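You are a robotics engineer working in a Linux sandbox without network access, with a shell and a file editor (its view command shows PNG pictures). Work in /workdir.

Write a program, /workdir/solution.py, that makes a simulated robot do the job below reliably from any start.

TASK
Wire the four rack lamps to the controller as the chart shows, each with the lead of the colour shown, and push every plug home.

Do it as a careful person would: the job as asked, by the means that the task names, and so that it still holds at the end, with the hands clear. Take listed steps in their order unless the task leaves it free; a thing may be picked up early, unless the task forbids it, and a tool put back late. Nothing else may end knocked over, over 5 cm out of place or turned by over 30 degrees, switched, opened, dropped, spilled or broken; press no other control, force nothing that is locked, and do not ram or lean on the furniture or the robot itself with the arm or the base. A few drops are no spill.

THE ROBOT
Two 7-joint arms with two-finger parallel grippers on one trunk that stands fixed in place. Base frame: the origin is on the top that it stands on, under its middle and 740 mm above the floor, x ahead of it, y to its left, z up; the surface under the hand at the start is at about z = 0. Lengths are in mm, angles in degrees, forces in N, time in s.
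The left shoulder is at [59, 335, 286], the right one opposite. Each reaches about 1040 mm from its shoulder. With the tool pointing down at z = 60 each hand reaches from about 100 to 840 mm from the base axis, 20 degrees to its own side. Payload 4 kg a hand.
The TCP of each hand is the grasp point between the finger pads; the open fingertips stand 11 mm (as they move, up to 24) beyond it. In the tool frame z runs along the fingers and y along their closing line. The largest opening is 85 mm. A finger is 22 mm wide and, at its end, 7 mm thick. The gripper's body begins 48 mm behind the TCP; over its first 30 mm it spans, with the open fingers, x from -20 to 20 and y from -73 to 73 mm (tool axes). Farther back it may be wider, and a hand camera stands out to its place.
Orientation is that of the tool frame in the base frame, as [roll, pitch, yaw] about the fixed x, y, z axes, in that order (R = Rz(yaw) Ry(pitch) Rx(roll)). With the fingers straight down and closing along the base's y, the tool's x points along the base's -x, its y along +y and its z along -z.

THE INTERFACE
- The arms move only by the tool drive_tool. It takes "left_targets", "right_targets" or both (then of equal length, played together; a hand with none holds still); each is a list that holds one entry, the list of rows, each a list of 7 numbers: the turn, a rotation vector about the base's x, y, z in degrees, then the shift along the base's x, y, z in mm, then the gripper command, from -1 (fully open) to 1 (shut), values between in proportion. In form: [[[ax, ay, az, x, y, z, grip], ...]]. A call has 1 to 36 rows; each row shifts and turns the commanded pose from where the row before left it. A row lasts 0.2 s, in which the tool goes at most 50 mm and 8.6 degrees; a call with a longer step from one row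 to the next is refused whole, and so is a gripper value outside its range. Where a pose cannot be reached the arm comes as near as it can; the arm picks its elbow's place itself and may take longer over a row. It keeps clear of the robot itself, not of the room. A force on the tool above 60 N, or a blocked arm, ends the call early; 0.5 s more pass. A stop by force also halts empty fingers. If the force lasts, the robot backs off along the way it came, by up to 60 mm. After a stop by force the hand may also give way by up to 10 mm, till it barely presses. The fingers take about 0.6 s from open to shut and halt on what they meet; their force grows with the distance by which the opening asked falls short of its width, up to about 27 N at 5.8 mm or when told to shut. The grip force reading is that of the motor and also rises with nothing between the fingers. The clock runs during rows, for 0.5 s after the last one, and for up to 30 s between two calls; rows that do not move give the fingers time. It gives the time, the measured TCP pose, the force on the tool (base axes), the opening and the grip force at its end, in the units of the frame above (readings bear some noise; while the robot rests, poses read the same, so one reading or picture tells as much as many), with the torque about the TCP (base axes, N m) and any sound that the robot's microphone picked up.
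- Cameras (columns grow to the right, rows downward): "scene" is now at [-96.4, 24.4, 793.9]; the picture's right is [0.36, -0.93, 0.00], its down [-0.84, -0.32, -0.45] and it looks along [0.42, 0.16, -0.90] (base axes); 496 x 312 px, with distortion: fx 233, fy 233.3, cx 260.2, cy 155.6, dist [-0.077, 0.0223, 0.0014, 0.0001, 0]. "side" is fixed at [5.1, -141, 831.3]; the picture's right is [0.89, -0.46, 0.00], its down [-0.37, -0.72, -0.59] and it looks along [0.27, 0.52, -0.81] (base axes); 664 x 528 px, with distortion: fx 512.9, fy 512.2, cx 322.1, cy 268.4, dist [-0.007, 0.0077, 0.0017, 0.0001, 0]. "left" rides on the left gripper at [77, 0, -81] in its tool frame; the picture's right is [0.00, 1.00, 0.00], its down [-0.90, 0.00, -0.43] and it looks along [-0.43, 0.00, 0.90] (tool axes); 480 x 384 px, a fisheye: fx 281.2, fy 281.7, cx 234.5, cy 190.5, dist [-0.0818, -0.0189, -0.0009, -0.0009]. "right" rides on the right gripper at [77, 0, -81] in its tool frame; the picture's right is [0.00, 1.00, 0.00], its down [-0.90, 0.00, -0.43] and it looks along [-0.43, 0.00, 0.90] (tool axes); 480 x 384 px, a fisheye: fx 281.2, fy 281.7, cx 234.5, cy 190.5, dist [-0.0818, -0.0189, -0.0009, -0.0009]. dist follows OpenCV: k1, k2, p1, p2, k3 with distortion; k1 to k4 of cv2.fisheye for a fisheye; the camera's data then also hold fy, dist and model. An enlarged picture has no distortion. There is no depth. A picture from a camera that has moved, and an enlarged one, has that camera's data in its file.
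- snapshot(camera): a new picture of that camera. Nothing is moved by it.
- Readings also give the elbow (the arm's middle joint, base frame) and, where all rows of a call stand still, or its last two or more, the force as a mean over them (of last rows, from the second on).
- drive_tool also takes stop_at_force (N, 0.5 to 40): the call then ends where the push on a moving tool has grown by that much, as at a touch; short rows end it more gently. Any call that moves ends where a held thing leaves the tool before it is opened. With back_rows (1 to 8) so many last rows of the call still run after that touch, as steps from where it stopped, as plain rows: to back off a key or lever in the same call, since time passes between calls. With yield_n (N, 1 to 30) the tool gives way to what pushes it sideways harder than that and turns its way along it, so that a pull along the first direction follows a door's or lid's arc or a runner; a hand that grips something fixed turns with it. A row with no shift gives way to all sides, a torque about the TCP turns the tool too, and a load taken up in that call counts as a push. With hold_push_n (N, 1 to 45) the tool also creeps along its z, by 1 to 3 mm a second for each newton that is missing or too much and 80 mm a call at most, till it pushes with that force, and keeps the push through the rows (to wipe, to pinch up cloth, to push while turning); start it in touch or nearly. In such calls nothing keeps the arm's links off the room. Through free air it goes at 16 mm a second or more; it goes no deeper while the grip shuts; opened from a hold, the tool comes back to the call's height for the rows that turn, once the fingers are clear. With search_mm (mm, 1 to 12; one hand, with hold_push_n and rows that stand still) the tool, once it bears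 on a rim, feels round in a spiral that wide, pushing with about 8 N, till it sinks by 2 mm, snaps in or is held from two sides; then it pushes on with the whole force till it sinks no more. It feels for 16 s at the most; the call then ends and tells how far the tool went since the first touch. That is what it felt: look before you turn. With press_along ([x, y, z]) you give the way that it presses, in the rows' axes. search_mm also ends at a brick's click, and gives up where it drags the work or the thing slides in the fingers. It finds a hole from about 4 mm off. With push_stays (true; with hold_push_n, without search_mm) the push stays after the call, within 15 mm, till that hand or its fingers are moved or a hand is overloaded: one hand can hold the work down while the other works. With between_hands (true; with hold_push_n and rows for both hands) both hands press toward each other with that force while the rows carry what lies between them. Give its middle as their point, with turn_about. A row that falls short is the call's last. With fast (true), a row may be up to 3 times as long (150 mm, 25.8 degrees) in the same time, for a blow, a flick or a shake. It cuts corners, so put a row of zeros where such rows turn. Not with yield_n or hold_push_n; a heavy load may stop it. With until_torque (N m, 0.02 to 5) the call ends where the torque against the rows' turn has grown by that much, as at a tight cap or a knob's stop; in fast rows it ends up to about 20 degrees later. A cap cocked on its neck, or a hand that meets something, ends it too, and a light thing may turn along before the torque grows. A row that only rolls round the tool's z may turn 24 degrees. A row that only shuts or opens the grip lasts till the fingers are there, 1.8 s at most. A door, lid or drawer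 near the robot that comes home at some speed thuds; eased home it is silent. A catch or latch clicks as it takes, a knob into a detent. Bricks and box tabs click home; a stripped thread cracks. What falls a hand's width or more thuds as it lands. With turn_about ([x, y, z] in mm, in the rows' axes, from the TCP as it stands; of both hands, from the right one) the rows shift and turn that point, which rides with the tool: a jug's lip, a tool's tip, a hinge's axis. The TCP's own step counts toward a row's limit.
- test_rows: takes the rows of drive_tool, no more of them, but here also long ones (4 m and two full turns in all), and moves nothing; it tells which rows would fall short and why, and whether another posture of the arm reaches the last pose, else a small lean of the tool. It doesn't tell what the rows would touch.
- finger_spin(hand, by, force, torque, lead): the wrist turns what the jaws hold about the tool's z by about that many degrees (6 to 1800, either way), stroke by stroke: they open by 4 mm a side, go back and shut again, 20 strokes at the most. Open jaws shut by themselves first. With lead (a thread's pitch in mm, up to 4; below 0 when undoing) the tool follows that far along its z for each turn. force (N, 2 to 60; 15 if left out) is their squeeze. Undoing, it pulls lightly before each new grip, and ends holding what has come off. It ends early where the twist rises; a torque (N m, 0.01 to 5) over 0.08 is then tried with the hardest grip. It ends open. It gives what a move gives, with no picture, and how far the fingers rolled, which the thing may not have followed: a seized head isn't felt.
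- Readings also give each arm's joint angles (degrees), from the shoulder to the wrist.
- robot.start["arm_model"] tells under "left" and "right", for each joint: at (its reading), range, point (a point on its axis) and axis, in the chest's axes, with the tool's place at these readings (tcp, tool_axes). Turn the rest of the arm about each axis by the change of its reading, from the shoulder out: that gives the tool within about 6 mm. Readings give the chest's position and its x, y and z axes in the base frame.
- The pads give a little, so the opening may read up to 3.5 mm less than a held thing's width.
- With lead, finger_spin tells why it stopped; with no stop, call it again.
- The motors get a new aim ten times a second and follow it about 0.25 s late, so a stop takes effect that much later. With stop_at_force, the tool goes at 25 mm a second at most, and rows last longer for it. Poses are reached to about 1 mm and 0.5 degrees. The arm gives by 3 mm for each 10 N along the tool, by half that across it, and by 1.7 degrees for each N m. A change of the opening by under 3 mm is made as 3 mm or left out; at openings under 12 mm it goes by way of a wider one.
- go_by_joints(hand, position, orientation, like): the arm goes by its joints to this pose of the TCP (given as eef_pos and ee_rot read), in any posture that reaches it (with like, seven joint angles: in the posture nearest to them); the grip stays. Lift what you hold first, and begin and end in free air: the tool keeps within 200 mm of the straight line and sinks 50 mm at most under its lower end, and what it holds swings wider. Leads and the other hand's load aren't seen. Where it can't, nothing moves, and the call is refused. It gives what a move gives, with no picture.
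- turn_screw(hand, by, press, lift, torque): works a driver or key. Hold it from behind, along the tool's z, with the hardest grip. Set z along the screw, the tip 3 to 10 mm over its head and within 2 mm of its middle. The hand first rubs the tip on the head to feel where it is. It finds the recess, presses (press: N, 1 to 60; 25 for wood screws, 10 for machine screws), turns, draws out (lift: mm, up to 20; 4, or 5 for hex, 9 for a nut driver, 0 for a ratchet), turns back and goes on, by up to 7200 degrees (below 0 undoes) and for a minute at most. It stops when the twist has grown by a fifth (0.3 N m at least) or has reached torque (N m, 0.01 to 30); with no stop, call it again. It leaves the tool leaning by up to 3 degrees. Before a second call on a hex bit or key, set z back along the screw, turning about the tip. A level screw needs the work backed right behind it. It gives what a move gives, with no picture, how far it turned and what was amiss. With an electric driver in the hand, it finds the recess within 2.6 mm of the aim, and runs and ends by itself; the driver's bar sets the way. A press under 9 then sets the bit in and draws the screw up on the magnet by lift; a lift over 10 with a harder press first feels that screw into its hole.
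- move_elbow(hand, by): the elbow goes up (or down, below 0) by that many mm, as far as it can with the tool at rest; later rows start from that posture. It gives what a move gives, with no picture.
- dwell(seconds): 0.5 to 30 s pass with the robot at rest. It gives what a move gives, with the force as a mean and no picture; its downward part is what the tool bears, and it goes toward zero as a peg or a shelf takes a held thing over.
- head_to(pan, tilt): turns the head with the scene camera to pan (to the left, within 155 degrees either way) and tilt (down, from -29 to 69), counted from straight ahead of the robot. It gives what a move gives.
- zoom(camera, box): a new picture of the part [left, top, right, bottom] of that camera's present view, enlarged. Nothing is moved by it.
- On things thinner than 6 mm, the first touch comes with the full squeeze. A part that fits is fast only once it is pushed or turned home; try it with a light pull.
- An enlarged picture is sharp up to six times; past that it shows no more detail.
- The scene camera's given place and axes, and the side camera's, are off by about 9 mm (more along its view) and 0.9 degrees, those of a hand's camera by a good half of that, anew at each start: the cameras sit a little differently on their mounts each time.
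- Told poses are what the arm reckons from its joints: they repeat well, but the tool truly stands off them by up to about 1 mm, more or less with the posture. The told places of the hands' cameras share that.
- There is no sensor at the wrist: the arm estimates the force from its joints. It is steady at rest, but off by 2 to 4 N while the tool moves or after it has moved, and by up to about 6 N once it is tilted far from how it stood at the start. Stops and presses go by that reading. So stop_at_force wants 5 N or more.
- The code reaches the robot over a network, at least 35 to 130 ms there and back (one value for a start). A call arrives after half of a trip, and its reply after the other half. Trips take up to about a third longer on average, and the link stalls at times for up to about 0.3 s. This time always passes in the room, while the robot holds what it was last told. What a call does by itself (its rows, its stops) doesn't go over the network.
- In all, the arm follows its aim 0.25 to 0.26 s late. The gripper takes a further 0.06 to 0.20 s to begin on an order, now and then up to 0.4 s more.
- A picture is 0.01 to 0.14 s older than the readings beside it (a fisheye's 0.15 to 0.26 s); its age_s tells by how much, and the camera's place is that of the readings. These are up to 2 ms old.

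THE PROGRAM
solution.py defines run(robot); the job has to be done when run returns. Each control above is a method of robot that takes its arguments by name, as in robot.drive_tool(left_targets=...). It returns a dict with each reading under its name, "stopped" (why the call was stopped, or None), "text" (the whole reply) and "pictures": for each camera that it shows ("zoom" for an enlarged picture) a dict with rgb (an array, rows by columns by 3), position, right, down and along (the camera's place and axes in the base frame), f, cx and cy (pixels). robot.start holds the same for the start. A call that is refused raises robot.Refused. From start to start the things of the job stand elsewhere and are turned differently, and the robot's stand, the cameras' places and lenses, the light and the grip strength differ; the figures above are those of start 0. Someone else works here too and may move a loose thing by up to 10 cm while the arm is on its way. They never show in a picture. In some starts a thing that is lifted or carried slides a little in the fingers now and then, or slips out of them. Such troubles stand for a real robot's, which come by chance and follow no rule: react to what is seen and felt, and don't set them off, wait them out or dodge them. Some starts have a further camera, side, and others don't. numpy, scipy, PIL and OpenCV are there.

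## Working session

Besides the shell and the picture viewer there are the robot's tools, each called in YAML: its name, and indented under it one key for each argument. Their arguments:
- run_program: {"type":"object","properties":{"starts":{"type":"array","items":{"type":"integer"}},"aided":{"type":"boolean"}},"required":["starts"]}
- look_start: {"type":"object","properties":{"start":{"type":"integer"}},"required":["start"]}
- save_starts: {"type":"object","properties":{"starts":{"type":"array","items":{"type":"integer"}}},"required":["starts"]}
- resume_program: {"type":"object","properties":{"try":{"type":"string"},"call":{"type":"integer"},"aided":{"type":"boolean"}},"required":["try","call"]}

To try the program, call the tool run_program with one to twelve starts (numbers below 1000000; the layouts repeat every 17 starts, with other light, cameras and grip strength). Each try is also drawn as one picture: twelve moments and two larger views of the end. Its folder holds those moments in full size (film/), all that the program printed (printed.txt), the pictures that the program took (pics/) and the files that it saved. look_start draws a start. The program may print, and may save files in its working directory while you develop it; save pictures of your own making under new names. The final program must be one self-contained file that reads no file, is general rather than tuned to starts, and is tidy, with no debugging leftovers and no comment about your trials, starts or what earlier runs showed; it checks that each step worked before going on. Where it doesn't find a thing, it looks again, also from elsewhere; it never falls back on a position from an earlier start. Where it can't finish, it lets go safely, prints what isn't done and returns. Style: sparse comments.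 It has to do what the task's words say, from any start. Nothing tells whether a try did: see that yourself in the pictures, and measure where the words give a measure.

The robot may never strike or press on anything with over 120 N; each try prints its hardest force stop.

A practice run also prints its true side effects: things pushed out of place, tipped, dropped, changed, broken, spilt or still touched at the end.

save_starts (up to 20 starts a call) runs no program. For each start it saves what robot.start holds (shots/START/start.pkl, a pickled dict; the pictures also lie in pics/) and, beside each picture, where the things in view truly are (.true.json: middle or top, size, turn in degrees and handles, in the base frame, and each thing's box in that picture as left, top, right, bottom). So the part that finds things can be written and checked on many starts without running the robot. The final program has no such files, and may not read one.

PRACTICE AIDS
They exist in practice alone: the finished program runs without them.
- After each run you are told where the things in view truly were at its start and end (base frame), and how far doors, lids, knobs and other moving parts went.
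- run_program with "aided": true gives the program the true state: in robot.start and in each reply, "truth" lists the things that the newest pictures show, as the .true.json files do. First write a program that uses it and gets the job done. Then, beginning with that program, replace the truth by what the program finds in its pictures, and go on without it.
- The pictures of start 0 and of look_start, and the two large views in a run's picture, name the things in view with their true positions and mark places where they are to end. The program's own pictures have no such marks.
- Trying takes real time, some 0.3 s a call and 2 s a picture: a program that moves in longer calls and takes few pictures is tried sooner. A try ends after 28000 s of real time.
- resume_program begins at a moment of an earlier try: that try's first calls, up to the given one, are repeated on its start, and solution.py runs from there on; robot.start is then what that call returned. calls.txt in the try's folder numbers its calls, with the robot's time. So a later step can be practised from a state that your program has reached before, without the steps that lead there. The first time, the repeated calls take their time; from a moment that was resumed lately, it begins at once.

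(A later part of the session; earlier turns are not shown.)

```bash
cd /workdir && cat src/e_survey.py src/c_rack.py; cat ed.py sm.sh lg.sh
```

```text
# ---------------------------------------------------------------- survey

@dataclass(eq=False)
class Box:
    """A lamp or the controller; its frame lies between its sockets."""
    name: str
    pose: Pose
    count: int
    measured: bool = False


@dataclass(eq=False)
class Socket:
    box: Box
    index: int
    colour: str = ""
    number: np.ndarray = None
    plugged: bool = False

    @property
    def framed(self):
        return self.box.count > 1

    @property
    def pose(self):
        return self.box.pose.shifted(self.box.pose.R[:, 1] * PORT_PITCH * ((self.box.count - 1) / 2 - self.index))

    @property
    def home(self):
        """The pose of a plug that is pushed home."""
        return self.plug_at(NOSE[0])

    def plug_at(self, depth):
        return self.pose.ahead(depth - TIP)

    def __str__(self):
        return f"port {self.index + 1} from the left" if self.framed else self.box.name


class Station:
    """The robot and the row of boxes: finds the sockets, calibrates the cameras on them and reads the chart."""

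    # Heading, tilt, and how far the TCP stands back from a box, aside and above it.
    LOOKS = [(0, 10, 70, 0, 130), (0, 8, 40, 0, 75), (45, 5, 55, 0, 90), (20, 30, 40, 0, 60), (-25, 5, 45, 0, 85),
             (0, 8, 40, 50, 90), (0, 8, 40, -50, 90)]

    def __init__(self, robot):
        self.link, self.room = Link(robot), Room()
        self.head = Head(self.link)
        self.arms = [Arm(self.link, self.room, side) for side in ("left", "right")]
        self.boxes, self.sockets, self.sightings = [], [], []
        self.bench = {}
        self.working = list(self.arms)

    def use(self, arm=None):
        """Parks every other arm."""
        for other in self.working:
            if other is not arm:
                other.park()
        self.working = [arm] if arm else []

    def face_bench(self):
        self.head.turn_to(0.7 * heading_of([450, self.room.middle]), 58)

    def survey(self):
        self.find_row()
        for arm in self.arms:
            self.measure_side(arm)
        for box, arm in itertools.product(self.boxes, self.arms):
            if not box.measured:
                self.inspect(arm, box, self.LOOKS[:3])
        if not all(box.measured for box in self.boxes):
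            raise Trouble("not every socket was found")
        self.sightings = [(arm, picture, s, centre_socket(View(picture, arm.mount_error), s.pose, pixel))
                          for arm, picture, s, pixel in self.sightings]
        self.adjust()
        self.fill_room(0.0)
        self.use()
        self.calibrate_head()
        self.assign_colours()

    def find_row(self):
        domes = find_domes(self.head.view)
        for pan, tilt in ((10, 56), (30, 56), (-15, 56), (10, 42)):
            if len(domes) != 4:
                self.use()
                self.head.turn_to(pan, tilt)
                domes = find_domes(self.head.view)
        if len(domes) != 4:
            raise Trouble("the four lamps were not found")
        domes = np.array(sorted(domes, key=lambda p: -p[1]))
        R = axes(heading_of(domes[0] - domes[3]) - 90)
        faces = [Pose(p - R[:, 0] * LAMP_WIDTH / 2, R).at_height(SOCKET_HEIGHT) for p in domes]
        self.boxes = [Box(f"lamp {k + 1} from the left", face, 1) for k, face in enumerate(faces)]
        self.boxes.insert(2, Box("the controller", Pose((faces[1].p + faces[2].p) / 2, R), 4))
        self.sockets = [Socket(box, k) for box in self.boxes for k in range(box.count)]
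        self.fill_room(20.0)

    def fill_room(self, doubt):
        room, row = self.room, self.boxes[2].pose.at_height(0)
        room.front, room.middle, room.left_bound = row.p[0] - doubt, row.p[1], max(550, self.boxes[0].pose.p[1] + 235)
        room.boxes = [(Pose(np.zeros(3), np.eye(3)), np.array([36.0, 36.0, 900.0]))]
        for box in self.boxes:
            width = LAMP_WIDTH if box.count == 1 else CONTROLLER_WIDTH
            middle = box.pose.at_height(0).ahead(LAMP_WIDTH / 2)
            room.boxes.append((middle, np.array([LAMP_WIDTH / 2, width / 2, BOX_HEIGHT]) + doubt))
            if box.count == 1:
                room.boxes.append((middle, np.array([21.0, 21.0, DOME_HEIGHT + 25]) + doubt))
        beyond = self.boxes[-1].pose.at_height(0).shifted(row.R[:, 1] * -290)
        room.boxes.append((beyond, np.array([300.0, 200.0, 70.0])))

    def viewpoint(self, arm, box, look):
        heading, tilt, back, aside, up = look
        heading = box.pose.heading + (heading if arm.side == "left" else -heading)
        return Pose(box.pose.p + axes(heading) @ [-back, aside, up], hand_axes(heading, tilt))

    def measure_side(self, arm):
        """Calibrates the arm's camera on the innermost box that it reaches, and measures the boxes beyond."""
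        calibrated = False
        for box in self.boxes[2::-1] if arm.side == "left" else self.boxes[2:]:
            if calibrated:
                self.inspect(arm, box, self.LOOKS[:1]) and self.inspect(arm, box, self.LOOKS[1:2])
            elif arm.spans([self.viewpoint(arm, box, look) for look in self.LOOKS[:4]]):
                calibrated = self.inspect(arm, box, self.LOOKS[:5] if box.count > 1 else self.LOOKS) >= 4

    def inspect(self, arm, box, looks):
        """Sights a box's sockets from several places. Tells how many of the looks found them."""
        sockets, good = [s for s in self.sockets if s.box is box], 0
        for look in looks:
            target = self.viewpoint(arm, box, look)
            if arm.least_cost([target]) > NO_WAY / 2:
                continue
            self.use(arm)
            if np.linalg.norm(arm.aim.p - target.p) > 150 or arm.way_cost([target]) > 8:
                arm.travel([target])
            else:
                arm.go(target, rest=2)
            rough = not (box.measured and arm.mount_error.any())
            half = np.array([0, PORT_PITCH * (box.count - 1) / 2 + 30 + 25 * rough, 45 + 15 * rough])
            view = arm.look(box_corners(box.pose, half))
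            if rough:
                places = discover_sockets(view, box.pose, box.count > 1, box.count, half[1])
                pixels = [] if places is None else view.project(places)
            else:
                pixels = [sight_socket(view, s.pose, s.framed, (16, 22)) for s in sockets]
            seen = [(arm, view.picture, s, pixel) for s, pixel in zip(sockets, pixels) if pixel is not None]
            if seen:
                self.sightings += seen
                box.measured, good = True, good + 1
                self.adjust()
        return good

    def adjust(self):
        """Fits the boxes' places and the errors of both hand cameras to all sightings."""
        views = [View(picture) for _, picture, _, _ in self.sightings]
        guesses = np.array([box.pose.p[:2] for box in self.boxes])

        def misses(x):
            for arm, error in zip(self.arms, x[:12].reshape(2, 6)):
                arm.mount_error = error
            for box, place in zip(self.boxes, x[14:].reshape(-1, 2)):
                box.pose = Pose(np.r_[place, x[12]], axes(x[13]))
            known = [box.pose.p for box in self.boxes if box.measured]
            off_line = (known - np.mean(known, axis=0)) @ axes(x[13])[:, 0]
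            parts = [x[:12] / np.tile([4, 4, 9, 0.6, 0.6, 0.6], 2), [(x[12] - SOCKET_HEIGHT) / 0.3, x[13] / 5],
                     (x[14:] - guesses.ravel()) / 100, off_line]
            for view, (arm, _, socket, pixel) in zip(views, self.sightings):
                view.correct(arm.mount_error)
                depth = view.pose.to_local(socket.pose.p)[2]
                parts.append((view.project(socket.pose.p) - pixel) * depth / view.focal / 0.3)
            return np.concatenate(parts)

        start = np.r_[*(arm.mount_error for arm in self.arms), SOCKET_HEIGHT, self.boxes[2].pose.heading, guesses.ravel()]
        rough = optimize.least_squares(misses, start, max_nfev=5).x
        misses(optimize.least_squares(misses, rough, loss="soft_l1", f_scale=3.0, max_nfev=10).x)

    def calibrate_head(self):
        """Corrects the scene camera by the lamps' domes, whose places are now known."""
        self.face_bench()
        lamps = [box.pose for box in self.boxes if box.count == 1]
        domes = np.array([lamp.to_world([LAMP_WIDTH / 2, 0, DOME_HEIGHT - SOCKET_HEIGHT]) for lamp in lamps])
        view = self.head.look(np.vstack([domes + [0, 0, 60], domes - [250, 0, DOME_HEIGHT]]), 15)
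        self.bench["head"] = bench_colour(view)
        found = np.reshape(find_domes(view), (-1, 3))
        distance = np.linalg.norm(found[:, None] - domes, axis=2)
        good = distance.min(axis=1) < 60
        if good.sum() < 3:
            raise Trouble("the lamps are hidden from the head camera")
        pixels, places = view.project(found[good]), domes[distance.argmin(axis=1)[good]]

        def misses(error):
            view.correct(error)
            return np.r_[error / [7, 7, 14, 0.9, 0.9, 0.9], (view.at_height(pixels, DOME_HEIGHT) - places).ravel()]

        self.head.mount_error = optimize.least_squares(misses, np.zeros(6)).x

    def assign_colours(self):
        """Reads the chart and matches its numbers with those over the sockets."""
        groups = [[s for s in self.sockets if s.framed == framed] for framed in (True, False)]
        for socket in self.sockets:
            views = [View(picture, arm.mount_error) for arm, picture, s, _ in self.sightings if s is socket]
            glyphs = [g for g in (read_number(view, socket.pose, socket.framed) for view in views) if g is not None]
            socket.number = unit(np.median(glyphs, axis=0)) if glyphs else None
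        behind = self.boxes[2].pose.at_height(140).ahead(200)
        for pan, tilt in ((None, None), (0, 45), (20, 40), (-20, 40)):
            if pan is not None:
                self.head.turn_to(heading_of(behind.p) + pan, tilt)
            wide = self.head.look(box_corners(behind, [110, 340, 140]))
            bars = find_bars(wide, self.bench["head"])
            if len(bars) < len(COLOURS):
                continue
            ends = np.vstack([(bar - bar.mean(axis=0)) * 3.3 + bar.mean(axis=0) for bar in bars.values()])
            close = self.head.look(wide.pose.p + 900 * wide.rays(ends), 8)
            for rows in filter(None, (read_chart(view, self.bench["head"]) for view in (close, wide))):
                orders = [pair_up([words[k] for words in rows.values()], [s.number for s in group])
                          for k, group in enumerate(groups)]
                if all(orders):
                    for group, order in zip(groups, orders):
                        for colour, k in zip(rows, order):
                            group[k].colour = colour
                    return self.face_bench() if pan is not None else None
        raise Trouble("the chart could not be read")
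# ---------------------------------------------------------------- lamps, controller and chart

def find_domes(view):
    hsv = cv2.cvtColor(view.rgb, cv2.COLOR_RGB2HSV_FULL).astype(float)
    mask = (hsv[..., 0] > 12) & (hsv[..., 0] < 32) & (hsv[..., 1] > 130) & (hsv[..., 2] > 90)
    mask = cv2.morphologyEx(mask.astype(np.uint8), cv2.MORPH_CLOSE, np.ones((3, 3)))
    k = max(3, int(view.focal[0] / 850 * 14) | 1)
    mask = cv2.morphologyEx(mask, cv2.MORPH_OPEN, cv2.getStructuringElement(cv2.MORPH_ELLIPSE, (k, k)))
    _, _, stats, centres = cv2.connectedComponentsWithStats(mask)
    found = []
    for stat, centre in zip(stats[1:], centres[1:]):
        p = view.at_height(centre, DOME_HEIGHT)
        area = stat[4] * (view.pose.to_local(p)[2] / view.focal[0]) ** 2
        if 500 < area < 2600 and 300 < p[0] < 600:
            found.append(p)
    return found


def face_picture(view, pose, half_width, low, high, scale):
    """Upright grey picture of the face that holds a socket, and the places of its pixels."""
    y, z = np.meshgrid(np.arange(half_width, -half_width - 0.01, -1 / scale), np.arange(high, low - 0.01, -1 / scale))
    points = pose.to_world(np.dstack([0 * y, y, z]))
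    return view.sample(view.rgb.mean(axis=2, dtype=np.float32), points), points


def match_sockets(view, pose, framed, count, reach):
    """Pixels of the best-matching sockets near the pose, with their scores."""
    y, z = np.meshgrid(np.linspace(-10, 10, 81), np.linspace(-7.5, 7.5, 61))
    outside = np.maximum(np.abs(y) - MOUTH[0] / 2, np.abs(z) - MOUTH[1] / 2)
    pattern = np.exp(-((outside - 0.35) / 0.7) ** 2) if framed else np.clip(outside + 0.5, 0, 1)
    face, points = face_picture(view, pose, reach[0] + 10, -reach[1] - 7.5, reach[1] + 7.5, 4)
    score = cv2.matchTemplate(cv2.GaussianBlur(face, (0, 0), 1), pattern.astype(np.float32), cv2.TM_CCOEFF_NORMED)
    points = points[30:-30, 40:-40]
    score[~view.sees(points, 10 * view.focal[0] / np.linalg.norm(pose.p - view.pose.p))] = 0
    pixels, scores = [], []
    for _ in range(count):
        row, column = np.unravel_index(score.argmax(), score.shape)
        pixels.append(view.project(points[row, column]))
        scores.append(float(score[row, column]))
        score[max(row - 80, 0):row + 80, max(column - 80, 0):column + 80] = 0
    return np.array(pixels), np.array(scores)


def peak_place(profile):
    k = int(np.clip(np.argmax(profile), 1, len(profile) - 2))
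    a, b, c = profile[k - 1:k + 2]
    return k + np.clip((a - c) / min(2 * (a - 2 * b + c), -1e-9), -1, 1)


def centre_socket(view, pose, pixel):
    """The pixel of the middle of a socket's mouth, from its four edges."""
    pose = Pose(view.at_height(pixel, pose.p[2]), pose.R)
    face, _ = face_picture(view, pose, 10, -10, 10, 10)
    offsets = []
    for profile, half in ((face[70:131].mean(axis=0), MOUTH[0] / 2), (face[:, 50:151].mean(axis=1), MOUTH[1] / 2)):
        edge, slope = round(half * 10), np.gradient(ndimage.gaussian_filter1d(profile, 1.5))
        offsets.append((peak_place(-slope[88 - edge:113 - edge]) + peak_place(slope[88 + edge:113 + edge]) - 24) / 20)
    return view.project(pose.to_world([0, -offsets[0], -offsets[1]]))


def sight_socket(view, pose, framed, reach=(8, 10)):
    pixels, scores = match_sockets(view, pose, framed, 1, reach)
    return centre_socket(view, pose, pixels[0]) if scores[0] > 0.6 else None


def discover_sockets(view, guess, framed, count, width):
    """Places of a box's sockets from left to right, given its place only roughly."""
    tries = [match_sockets(view, guess.shifted(guess.R[:, 0] * depth), framed, count, (width, 45))
             for depth in (-36, -24, -12, 0, 12, 24, 36)]
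    pixels, scores = max(tries, key=lambda t: t[1].sum())
    places = view.at_height(pixels, SOCKET_HEIGHT)
    if scores.min() < 0.6 or np.ptp(guess.to_local(places)[:, 0]) > 25:
        return None
    return places[np.argsort(-guess.to_local(places)[:, 1])]


def glyph(patch, light, after_word=False):
    """The light or dark number in a grey patch, cut out and brought to one size."""
    patch = patch if light else -patch
    low, high = np.percentile(patch, [35, 95])
    ink = np.clip((patch - low) / max(high - low, 1e-3), 0, 1).astype(np.float32)
    _, labels, stats, _ = cv2.connectedComponentsWithStats((ink > 0.5).astype(np.uint8))
    height, width = ink.shape
    letters = [k for k, (x, y, w, h, area) in enumerate(stats) if k and h > 0.3 * height and w > 0.35 * h
               and area > 0.15 * h * h and 0 < x < width - w and 0 < y < height - h]
    if not letters:
        return None
    mask = np.isin(labels, letters)
    columns = np.flatnonzero(mask.any(axis=0))
    if after_word and len(columns) > 1:
        columns = columns[np.diff(columns).argmax() + 1:]
    rows = np.flatnonzero(mask[:, columns[0]:].any(axis=1))
    word = cv2.resize(ink[rows[0]:rows[-1] + 1, columns[0]:columns[-1] + 1], (40, 32), interpolation=cv2.INTER_AREA)
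    word = cv2.GaussianBlur(word, (0, 0), 1.5)
    return unit((word - word.mean()).ravel())


def read_number(view, pose, framed):
    """The number over a socket, as a glyph."""
    return glyph(face_picture(view, pose, 14 if framed else 24, 9, 41, 5)[0], framed)


def find_bars(view, bench):
    """The ends of the chart's coloured bars: left and right pixel for each colour."""
    bars = {}
    light = cv2.dilate(view.rgb.min(axis=2), np.ones((5, 5)))
    for name, share in colour_shares(view.rgb, bench).items():
        _, labels, stats, _ = cv2.connectedComponentsWithStats((share > 0.5).astype(np.uint8))
        best = 0
        for k in np.flatnonzero(stats[1:, 4] > view.focal[0] ** 2 / 3000) + 1:
            pixels = np.argwhere(labels == k)[:, ::-1].astype(float)
            spreads, ways = np.linalg.eigh(np.cov(pixels.T))
            way, (width, length) = ways[:, 1] * np.sign(ways[0, 1]), np.sqrt(12 * spreads)
            middle = pixels.mean(axis=0)
            beside = np.round(middle + np.outer([-1.3, 1.3], ways[:, 0]) * width).astype(int)
            beside = np.clip(beside, 0, view.size - 1)
            paper = light[beside[:, 1], beside[:, 0]].min() > 0.6 * np.percentile(light, 95)
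            if paper and way[0] > 0.6 and length > 4 * width and len(pixels) > max(best, 0.8 * width * length):
                best, bars[name] = len(pixels), middle + np.outer([-0.5, 0.5], way) * length
    return bars


def read_chart(view, bench):
    """For each colour, the glyphs of the port's and the rack's number."""
    bars = find_bars(view, bench)
    if len(bars) < len(COLOURS):
        return None
    order = sorted(bars, key=lambda name: bars[name][:, 1].mean())
    grid = np.array([[(x, 100 * row) for x in (0, 300)] for row in range(len(order))], float)
    mapping, _ = cv2.findHomography(grid.reshape(-1, 2), np.vstack([bars[name] for name in order]))
    grey, rows = view.rgb.mean(axis=2, dtype=np.float32), {}
    for row, name in enumerate(order):
        words = []
        for left, right, light in ((-225, 0, True), (305, 580, False)):
            x, y = np.meshgrid(np.arange(left, right, 0.7), np.arange(-31, 31, 0.7) + 100 * row)
            uv = cv2.perspectiveTransform(np.dstack([x, y]), mapping).astype(np.float32)
            words.append(glyph(cv2.remap(grey, uv[..., 0], uv[..., 1], cv2.INTER_CUBIC), light, True))
        rows[name] = words
    return rows


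def pair_up(wanted, present):
    """For each wanted glyph the index of the present one that it is, or None if that is in doubt."""
    if any(g is None for g in (*wanted, *present)):
        return None
    likeness = np.array(wanted) @ np.array(present).T
    orders = sorted(itertools.permutations(range(len(present))), key=lambda o: -np.trace(likeness[:, o]))
    best, second = (np.diag(likeness[:, o]) for o in orders[:2])
    return orders[0] if best.min() > 0.5 and best.sum() - second.sum() > 0.04 else None
def rep(name,*pairs):
    p='/workdir/src/'+name+'.py'; s=open(p).read()
    for a,b in zip(pairs[::2],pairs[1::2]):
        assert s.count(a)==1,(name,s.count(a),a); s=s.replace(a,b)
    open(p,'w').write(s)
#!/bin/bash
# compact summary
for r in "$@"; do echo "=== $r"; python3 - $r <<'P'
import sys,re
out=[];last=None
for l in open(f'/workdir/runs/{sys.argv[1]}/log.txt'):
    l=l.strip()
    m=re.search(r't=(\d+)',l)
    if m: t=m[1]
    if l.startswith('LEAD'): out.append('\n%s %s:'%(t,l[5:])) if l.endswith(' 1') else out.append(' |'); last=None
    elif l.startswith('PLAN'): last=re.sub(r' from the left','',l).split(' cost')[0].split(' ',2)[2]
    elif l.startswith('grip gap'): out.append(' %s g%s'%(last or 'regrip',l.split()[2])); last=None
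    elif l.startswith('>>>'): out.append(' [%s]'%l[4:].replace('Trying again: ','')[:48])
    elif 'heard: pop' in l: out.append(' POP')
    elif 'heard: thud' in l: out.append(' THUD')
    elif 'REFUSED' in l: out.append(' REFUSED')
    elif l.startswith('check'):
        v=l.split('[')[1].split(); out.append(' c%.1f'%float(v[0]))
s=''.join(out); s=re.sub(r'(( \|)?( \[[^]]*\]))\1{2,}',lambda m:m[1]+'*%d'%(len(m[0])//len(m[1])),s); print(s[:2500])
P
done
#!/bin/bash
# lg.sh run  -> high-level log
sed -E "s/array//g; s/np.float64//g; s/ from the left//g; s/(, )?'stops so far[^']*'//; s/!! \[\]//; s/  +/ /g; s/the force on the tool changed by as much as was asked.*/SOFTSTOP/; s/ q \[[^]]*\]//" runs/$1/log.txt | grep -v -E "^ #[0-9]+ (dr|go|zoom|snap|head)[^!]*$" | grep -v -E "^ (push|mouth|locate)" | cut -c1-${2:-220}
```

```bash
cd /workdir && ls runs | tail -30; for r in $(ls runs | grep '^016'); do grep -n -B6 "did not get where" runs/$r/log.txt | cut -c1-330 | sed "s/^/$r /"; done
```

```text
011_start8
012_start0
012_start12
012_start4
012_start8
013_start0
013_start12
013_start4
014_start0
014_start12
014_start4
014_start8
015_start1
015_start10
015_start2
015_start3
015_start5
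015_start6
015_start7
015_start9
016_start11
016_start13
016_start14
016_start15
016_start16
016_start3
016_start6
016_start7
016_start9
017_start11
016_start14 223-      #160 dr l t=292 [366.9, -84.2, 61.4] [173, 12, 139] F [1.5, 0.1, -0.4] g 30.8 q [30, 52, -50, 100, 67, 54, 109] 
016_start14 224-      #161 dr l t=294 [369.0, -84.0, 60.1] [173, 12, 139] F [0.7, 0.8, -0.1] g 30.8 q [30, 52, -50, 100, 67, 54, 109] 
016_start14 225-      #162 dr l t=296 [375.9, -85.0, 28.2] [173, 12, 139] F [-0.1, 0.4, -0.2] g 30.8 q [30, 55, -47, 100, 70, 52, 107] 
016_start14 226-      #163 dr l t=297 [375.9, -85.2, 29.0] [173, 12, 139] F [-1.7, 0.7, 1.2] g 15.7 q [30, 55, -47, 101, 70, 51, 106] 
016_start14 227-  grip gap 15.7 27.7 [ 0.2 -0.1 -0.5]
016_start14 228-      #164 dr l t=298 [372.4, -84.8, 46.0] [173, 12, 139] F [0.1, 2.0, -1.5] g 0.0 q [30, 53, -48, 101, 68, 52, 108] !! ['stopped in row 2 (left hand): the held thing left the tool; the commanded pose is now the measured one']
016_start14 229:>>> Trying again: the left hand did not get where it was going.
016_start15 382-      #273 dr r t=653 [322.3, -149.6, 64.4] [-166, 6, 104] F [0.9, 0.0, 0.1] g 19.6 q [48, 35, 19, 115, -13, 48, 82] 
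016_start15 383-      #274 dr r t=654 [322.2, -148.6, 63.7] [-166, 6, 104] F [0.7, -0.1, -0.1] g 19.6 q [48, 36, 19, 115, -13, 47, 82] 
016_start15 384-      #275 dr r t=657 [316.1, -154.3, 32.3] [-166, 6, 104] F [1.1, -0.5, 0.2] g 19.6 q [47, 39, 17, 117, -14, 42, 83] 
016_start15 385-      #276 dr r t=658 [316.2, -154.4, 32.5] [-166, 7, 104] F [0.7, -0.3, 0.5] g 16.4 q [47, 39, 17, 117, -14, 42, 82] 
016_start15 386-  grip gap 16.4 30.1 [ 0.4 -0.7 -0.1]
016_start15 387-      #277 dr r t=659 [320.5, -151.7, 49.5] [-166, 7, 104] F [1.0, 0.2, 0.1] g 0.0 q [48, 37, 18, 116, -13, 45, 82] !! ['stopped in row 2 (right hand): the held thing left the tool; the commanded pose is now the measured one']
016_start15 388:>>> Trying again: the right hand did not get where it was going.
```

```bash
cd /workdir && ./sm.sh $(ls runs | grep '^016'); cat t35.py
```

```text
=== 016_start11

74 red 1: lamp 2 left g14.9 c0.7
142 red 1: port 1 right g14.9 c1.2
193 blue 1: lamp 1 left g14.9 c0.5
257 blue 1: port 3 right g15.1 c0.9
303 yellow 1: hoist left g2.7 | port 2 right g14.9 c1.1
441 yellow 1: lamp 3 right g15.1 c0.3
487 green 1: hoist left g3.5 | lamp 4 left g15.1 c0.8
649 green 1: move left g3.5 | move left g3.2 THUD | port 4 right g15.1 c0.7 c-0.1 c0.5 c1.6 c0.6 c0.8 c0.8 c2.0 c1.2
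=== 016_start13

73 blue 1: lamp 1 left g15.2 c0.6
138 blue 1: port 3 right g15.2 c0.6
182 red 1: hoist right g3.6 | lamp 2 left g14.0 [the red plug lies on its side.] | port 1 left g14.0 [the red plug lies on its side.] | roll right g3.2 | lamp 2 right g15.2 c0.5
404 red 1: port 1 right g14.8 c0.7
456 yellow 1: hoist right g2.8 | lamp 3 right g14.0 [the yellow plug lies on its side.] | port 2 right g14.0 [the yellow plug lies on its side.] | roll right g7.2 [the fingers did not close on what they should.] | roll right g3.2 THUD | lamp 3 left g14.8 c1.0
716 yellow 1: port 2 left g15.6 c1.1
770 green 1: hoist left g3.6 | port 4 right g14.8 c0.8
907 green 1: move right g14.8 | lamp 4 right g15.2 c0.3 c0.6 c0.1 c0.8 c0.6 c0.2 c0.8 c-0.1 c0.1
=== 016_start14

66 red 1: lamp 2 left g15.1 c0.5
125 red 1: move left g14.9 | port 1 right g14.9 c1.3
212 blue 1: lamp 1 left g15.1 c0.4
280 blue 1: port 3 left g15.7 [the left hand did not get where it was going.] | port 3 right g15.1 c1.1
356 green 1: hoist left g3.5 | lamp 4 right g14.0 [the green plug lies on its side.] | roll right g3.2 | lamp 4 right g15.1 c0.4
586 green 1: move right g3.2 | port 4 right g14.9 c0.7
700 yellow 1: hoist left g4.1 | lamp 3 right g14.9 c0.6
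843 yellow 1: port 2 right g15.7 c0.7 c0.0 c0.6 c1.4 c0.9 c1.1 c1.1 c0.5 c0.8
=== 016_start15

72 red 1: lamp 2 left g14.8 c0.4
134 red 1: port 1 right g14.8 c1.3
185 blue 1: hoist right g3.6 | lamp 1 left g15.2 c0.7
329 blue 1: move right g2.8 | port 3 left g14.8 c1.1
417 green 1: hoist left g4.0 [the lead slipped out of the fingers.]
485 yellow 1: hoist right g3.2 | move right g11.6 | port 2 right g16.4 [the right hand did not get where it was going.] | port 2 right g15.2 c0.8
714 yellow 1: move right g14.8 | lamp 3 right g14.8 c0.7 | hoist left g0.0 [the fingers did not close on what they should.] | move right g14.8 | lamp 4 right g15.2 c0.5
942 green 1: [the green lead is not where it was.] | [the green lead is not where it was.] | move left g2.8 | port 4 left g20.4 [the fingers did not close on what they should.] | port 4 left g20.4 [the fingers did not close on what they should.] | port 4 left g20.4 [the fingers did not close on what they should.] | regrip g15.2 POP c-0.8 c0.6 c0.8 c0.8 c1.1 c0.1 c1.0
1238 green 1: hoist right g3.2 | port 4 left g15.6 c0.6
1361 green 1: [the green lead cannot be taken anywhere.] | [the green lead cannot be taken anywhere.]*5 | regrip g15.2 POP c-0.1 c-1.1 c0.7 c0.8 c1.4 c0.4 c0.3
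1438 green 1: hoist right g3.6 | port 4 left g20.0 [the fingers did not close on what they should.] | port 4 left g20.0 [the fingers did not close on what they should.] | port 4 left g20.0 [the fingers did not close on what they should.] | move left g2.8
=== 016_start16

62 red 1: lamp 2 left g15.1 c0.2
122 red 1: move right g8.4 [the fingers did not close on what they should.] | move left g3.5 | port 1 left g15.1 c1.4
233 blue 1: hoist right g2.9 | lamp 1 left g15.1 c0.9
384 blue 1: port 3 right g14.8 c1.5
427 yellow 1: hoist left g3.5 | lamp 3 right g15.1 c0.4
559 yellow 1: move right g15.7 | port 2 left g15.1 c0.5
644 green 1: hoist left g3.2 | lamp 4 right g14.8 c0.2
784 green 1: port 4 left g0.0 [the fingers did not close on what they should.] | move left g2.9 | port 4 left g15.1 c0.9 c0.7 c0.3 c1.2 c0.8 c1.2 c1.1 c0.3 c1.2
=== 016_start3

86 blue 1: lamp 1 left g15.2 c1.9
156 blue 1: port 3 right g15.2 c1.1
203 red 1: hoist right g3.6 | lamp 2 left g14.8 c1.2
327 red 1: move left g2.8 | port 1 right g14.8 c1.3
414 yellow 1: hoist left g3.6 | lamp 3 right g14.8 c0.2
546 yellow 1: port 2 right g15.2 c-0.0
596 green 1: hoist left g3.2 | port 4 left g14.4 [the green plug lies on its side.] | lamp 4 left g14.4 [the green plug lies on its side.] | roll right g2.8 | lamp 4 left g14.0 [the green plug lies on its side.] | port 4 right g14.4 [the green plug does not go into port 4 from the ] | [the green lead is not where it was.] | [the green lead is not where it was.] | roll right g3.2 THUD | lamp 4 right g14.4 [the green plug lies on its side.] | [the green lead is not where it was.] | REFUSED roll right g2.8 THUD | [the green lead is not where it was.] | port 4 left g14.0 [the green plug lies on its side.] | roll right g2.8 | lamp 4 right g14.0 [the green plug lies on its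 side.] | roll left g2.8 THUD | port 4 left g15.2 c1.3
1342 green 1: move left g2.8 | lamp 4 left g15.9 c-0.4 c-0.4 c-0.0 c0.3 c1.2 c0.7 c1.0 c0.1 c1.1
=== 016_start6

78 blue 1: lamp 1 left g15.2 c2.5
152 blue 1: port 3 right g14.8 c0.8
200 red 1: hoist left g3.2 | lamp 2 left g15.2 c0.4
341 red 1: port 1 right g15.2 c1.1
391 yellow 1: port 2 right g15.6 c0.7
443 yellow 1: move right g3.2 | lamp 3 left g15.6 c1.7
554 green 1: hoist left g4.0 | lamp 4 right g14.8 c0.3
716 green 1: port 4 right g15.6 [the lead slipped out of the fingers.] | move left g4.0 | port 4 left g15.2 c0.7 c0.8 c1.2 c0.9 c0.7 c0.5 c0.5 c0.9 c1.3
=== 016_start7

66 red 1: lamp 2 left g14.8 c0.8
131 red 1: port 1 right g14.8 c0.9
180 blue 1: lamp 1 left g15.1 c0.3
241 blue 1: port 3 right g15.7 c1.2
293 yellow 1: hoist left g3.6 | move left g3.6 | lamp 3 left g15.7 c0.0
515 yellow 1: port 2 right g15.7 c0.9
572 green 1: hoist left g3.6 | lamp 4 right g15.1 c0.3
728 green 1: port 4 left g15.7 c1.1 c1.2 c0.5 c1.8 c1.0 c0.9 c1.2 c0.4 c0.0
=== 016_start9

66 blue 1: lamp 1 left g15.1 c0.2
130 blue 1: move left g3.6 | port 3 left g15.1 c1.1
227 red 1: hoist left g3.9 | lamp 2 right g14.8 c0.9
368 red 1: port 1 right g14.0 [the red plug lies on its side.] | roll right g2.8 | port 1 right g15.1 c1.3
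497 green 1: hoist right g2.0 | lamp 4 right g15.1 c0.9
658 green 1: [the green lead is not where it was.] | [the green lead is not where it was.] | [no grasp of the green lead stands up to a close ] | move left g3.6 [the lead caught on something.] | port 4 right g14.8 c1.4
864 yellow 1: hoist left g3.6 | port 2 right g15.1 c0.9
1000 yellow 1: move right g2.8 | lamp 3 right g15.1 c0.5 c-1.7 regrip g15.1 c0.5 c1.1 regrip g15.1 c0.5 c1.2 regrip g15.1 c0.7 c0.6 regrip g14.8 c0.7 c0.9 regrip g15.1 c0.9 c0.9 regrip g14.8 c0.8 c0.5 regrip g15.1 c0.8 c0.0 regrip g15.1 c0.1
from rp import *
VERB[0]=False
J=job('016_start15',0); A={a.side[0]:a for a in J.arms}; rows=[]
for r in sorted(glob.glob('runs/01[56]_*')):
    T={int(l.split()[0]):float(l.split()[1]) for l in open(r+'/calls.txt') if l[0].isdigit()}
    last={}
    for l in open(r+'/log.txt'):
        m=re.match(r'\s+#(\d+) (dr|go) (\w) t=\d+ (\[[^]]*\]).* q (\[[^]]*\])(.*)',l)
        if not m: continue
        n=int(m[1]); q=np.array(eval(m[5]),float)
        if m[2]=='go' and m[3] in last:
            q0=last[m[3]]; p=A[m[3]].kinematics.forward(q0+np.linspace(0,1,25)[:,None]*(q-q0))[0]
            d=p[-1]-p[0]; t=np.clip((p-p[0])@d/max(d@d,1),0,1); dev=np.linalg.norm(p-p[0]-t[:,None]*d,axis=1).max()
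            rows.append((np.abs(q-q0).max(),T[n]-T[n-1],dev,min(p[0,2],p[-1,2])-p[:,2].min(),min(p[0,2],p[-1,2]),m[6].strip()[:60]))
        last[m[3]]=q
R=np.array([r[:5] for r in rows]); print(len(R))
for lo,hi in ((0,50),(50,100),(100,150),(150,200),(200,300),(300,900)):
    m=(R[:,2]>=lo)&(R[:,2]<hi)
    if m.any(): print(lo,hi,m.sum(),'low ends',(R[m,4]<300).sum(),'time-maxjoint/57',np.percentile(R[m,1]-R[m,0]/57,[0,25,50,75,100]).round(1),'sink',R[m,3].max().round())
print({r[5] for r in rows})
```

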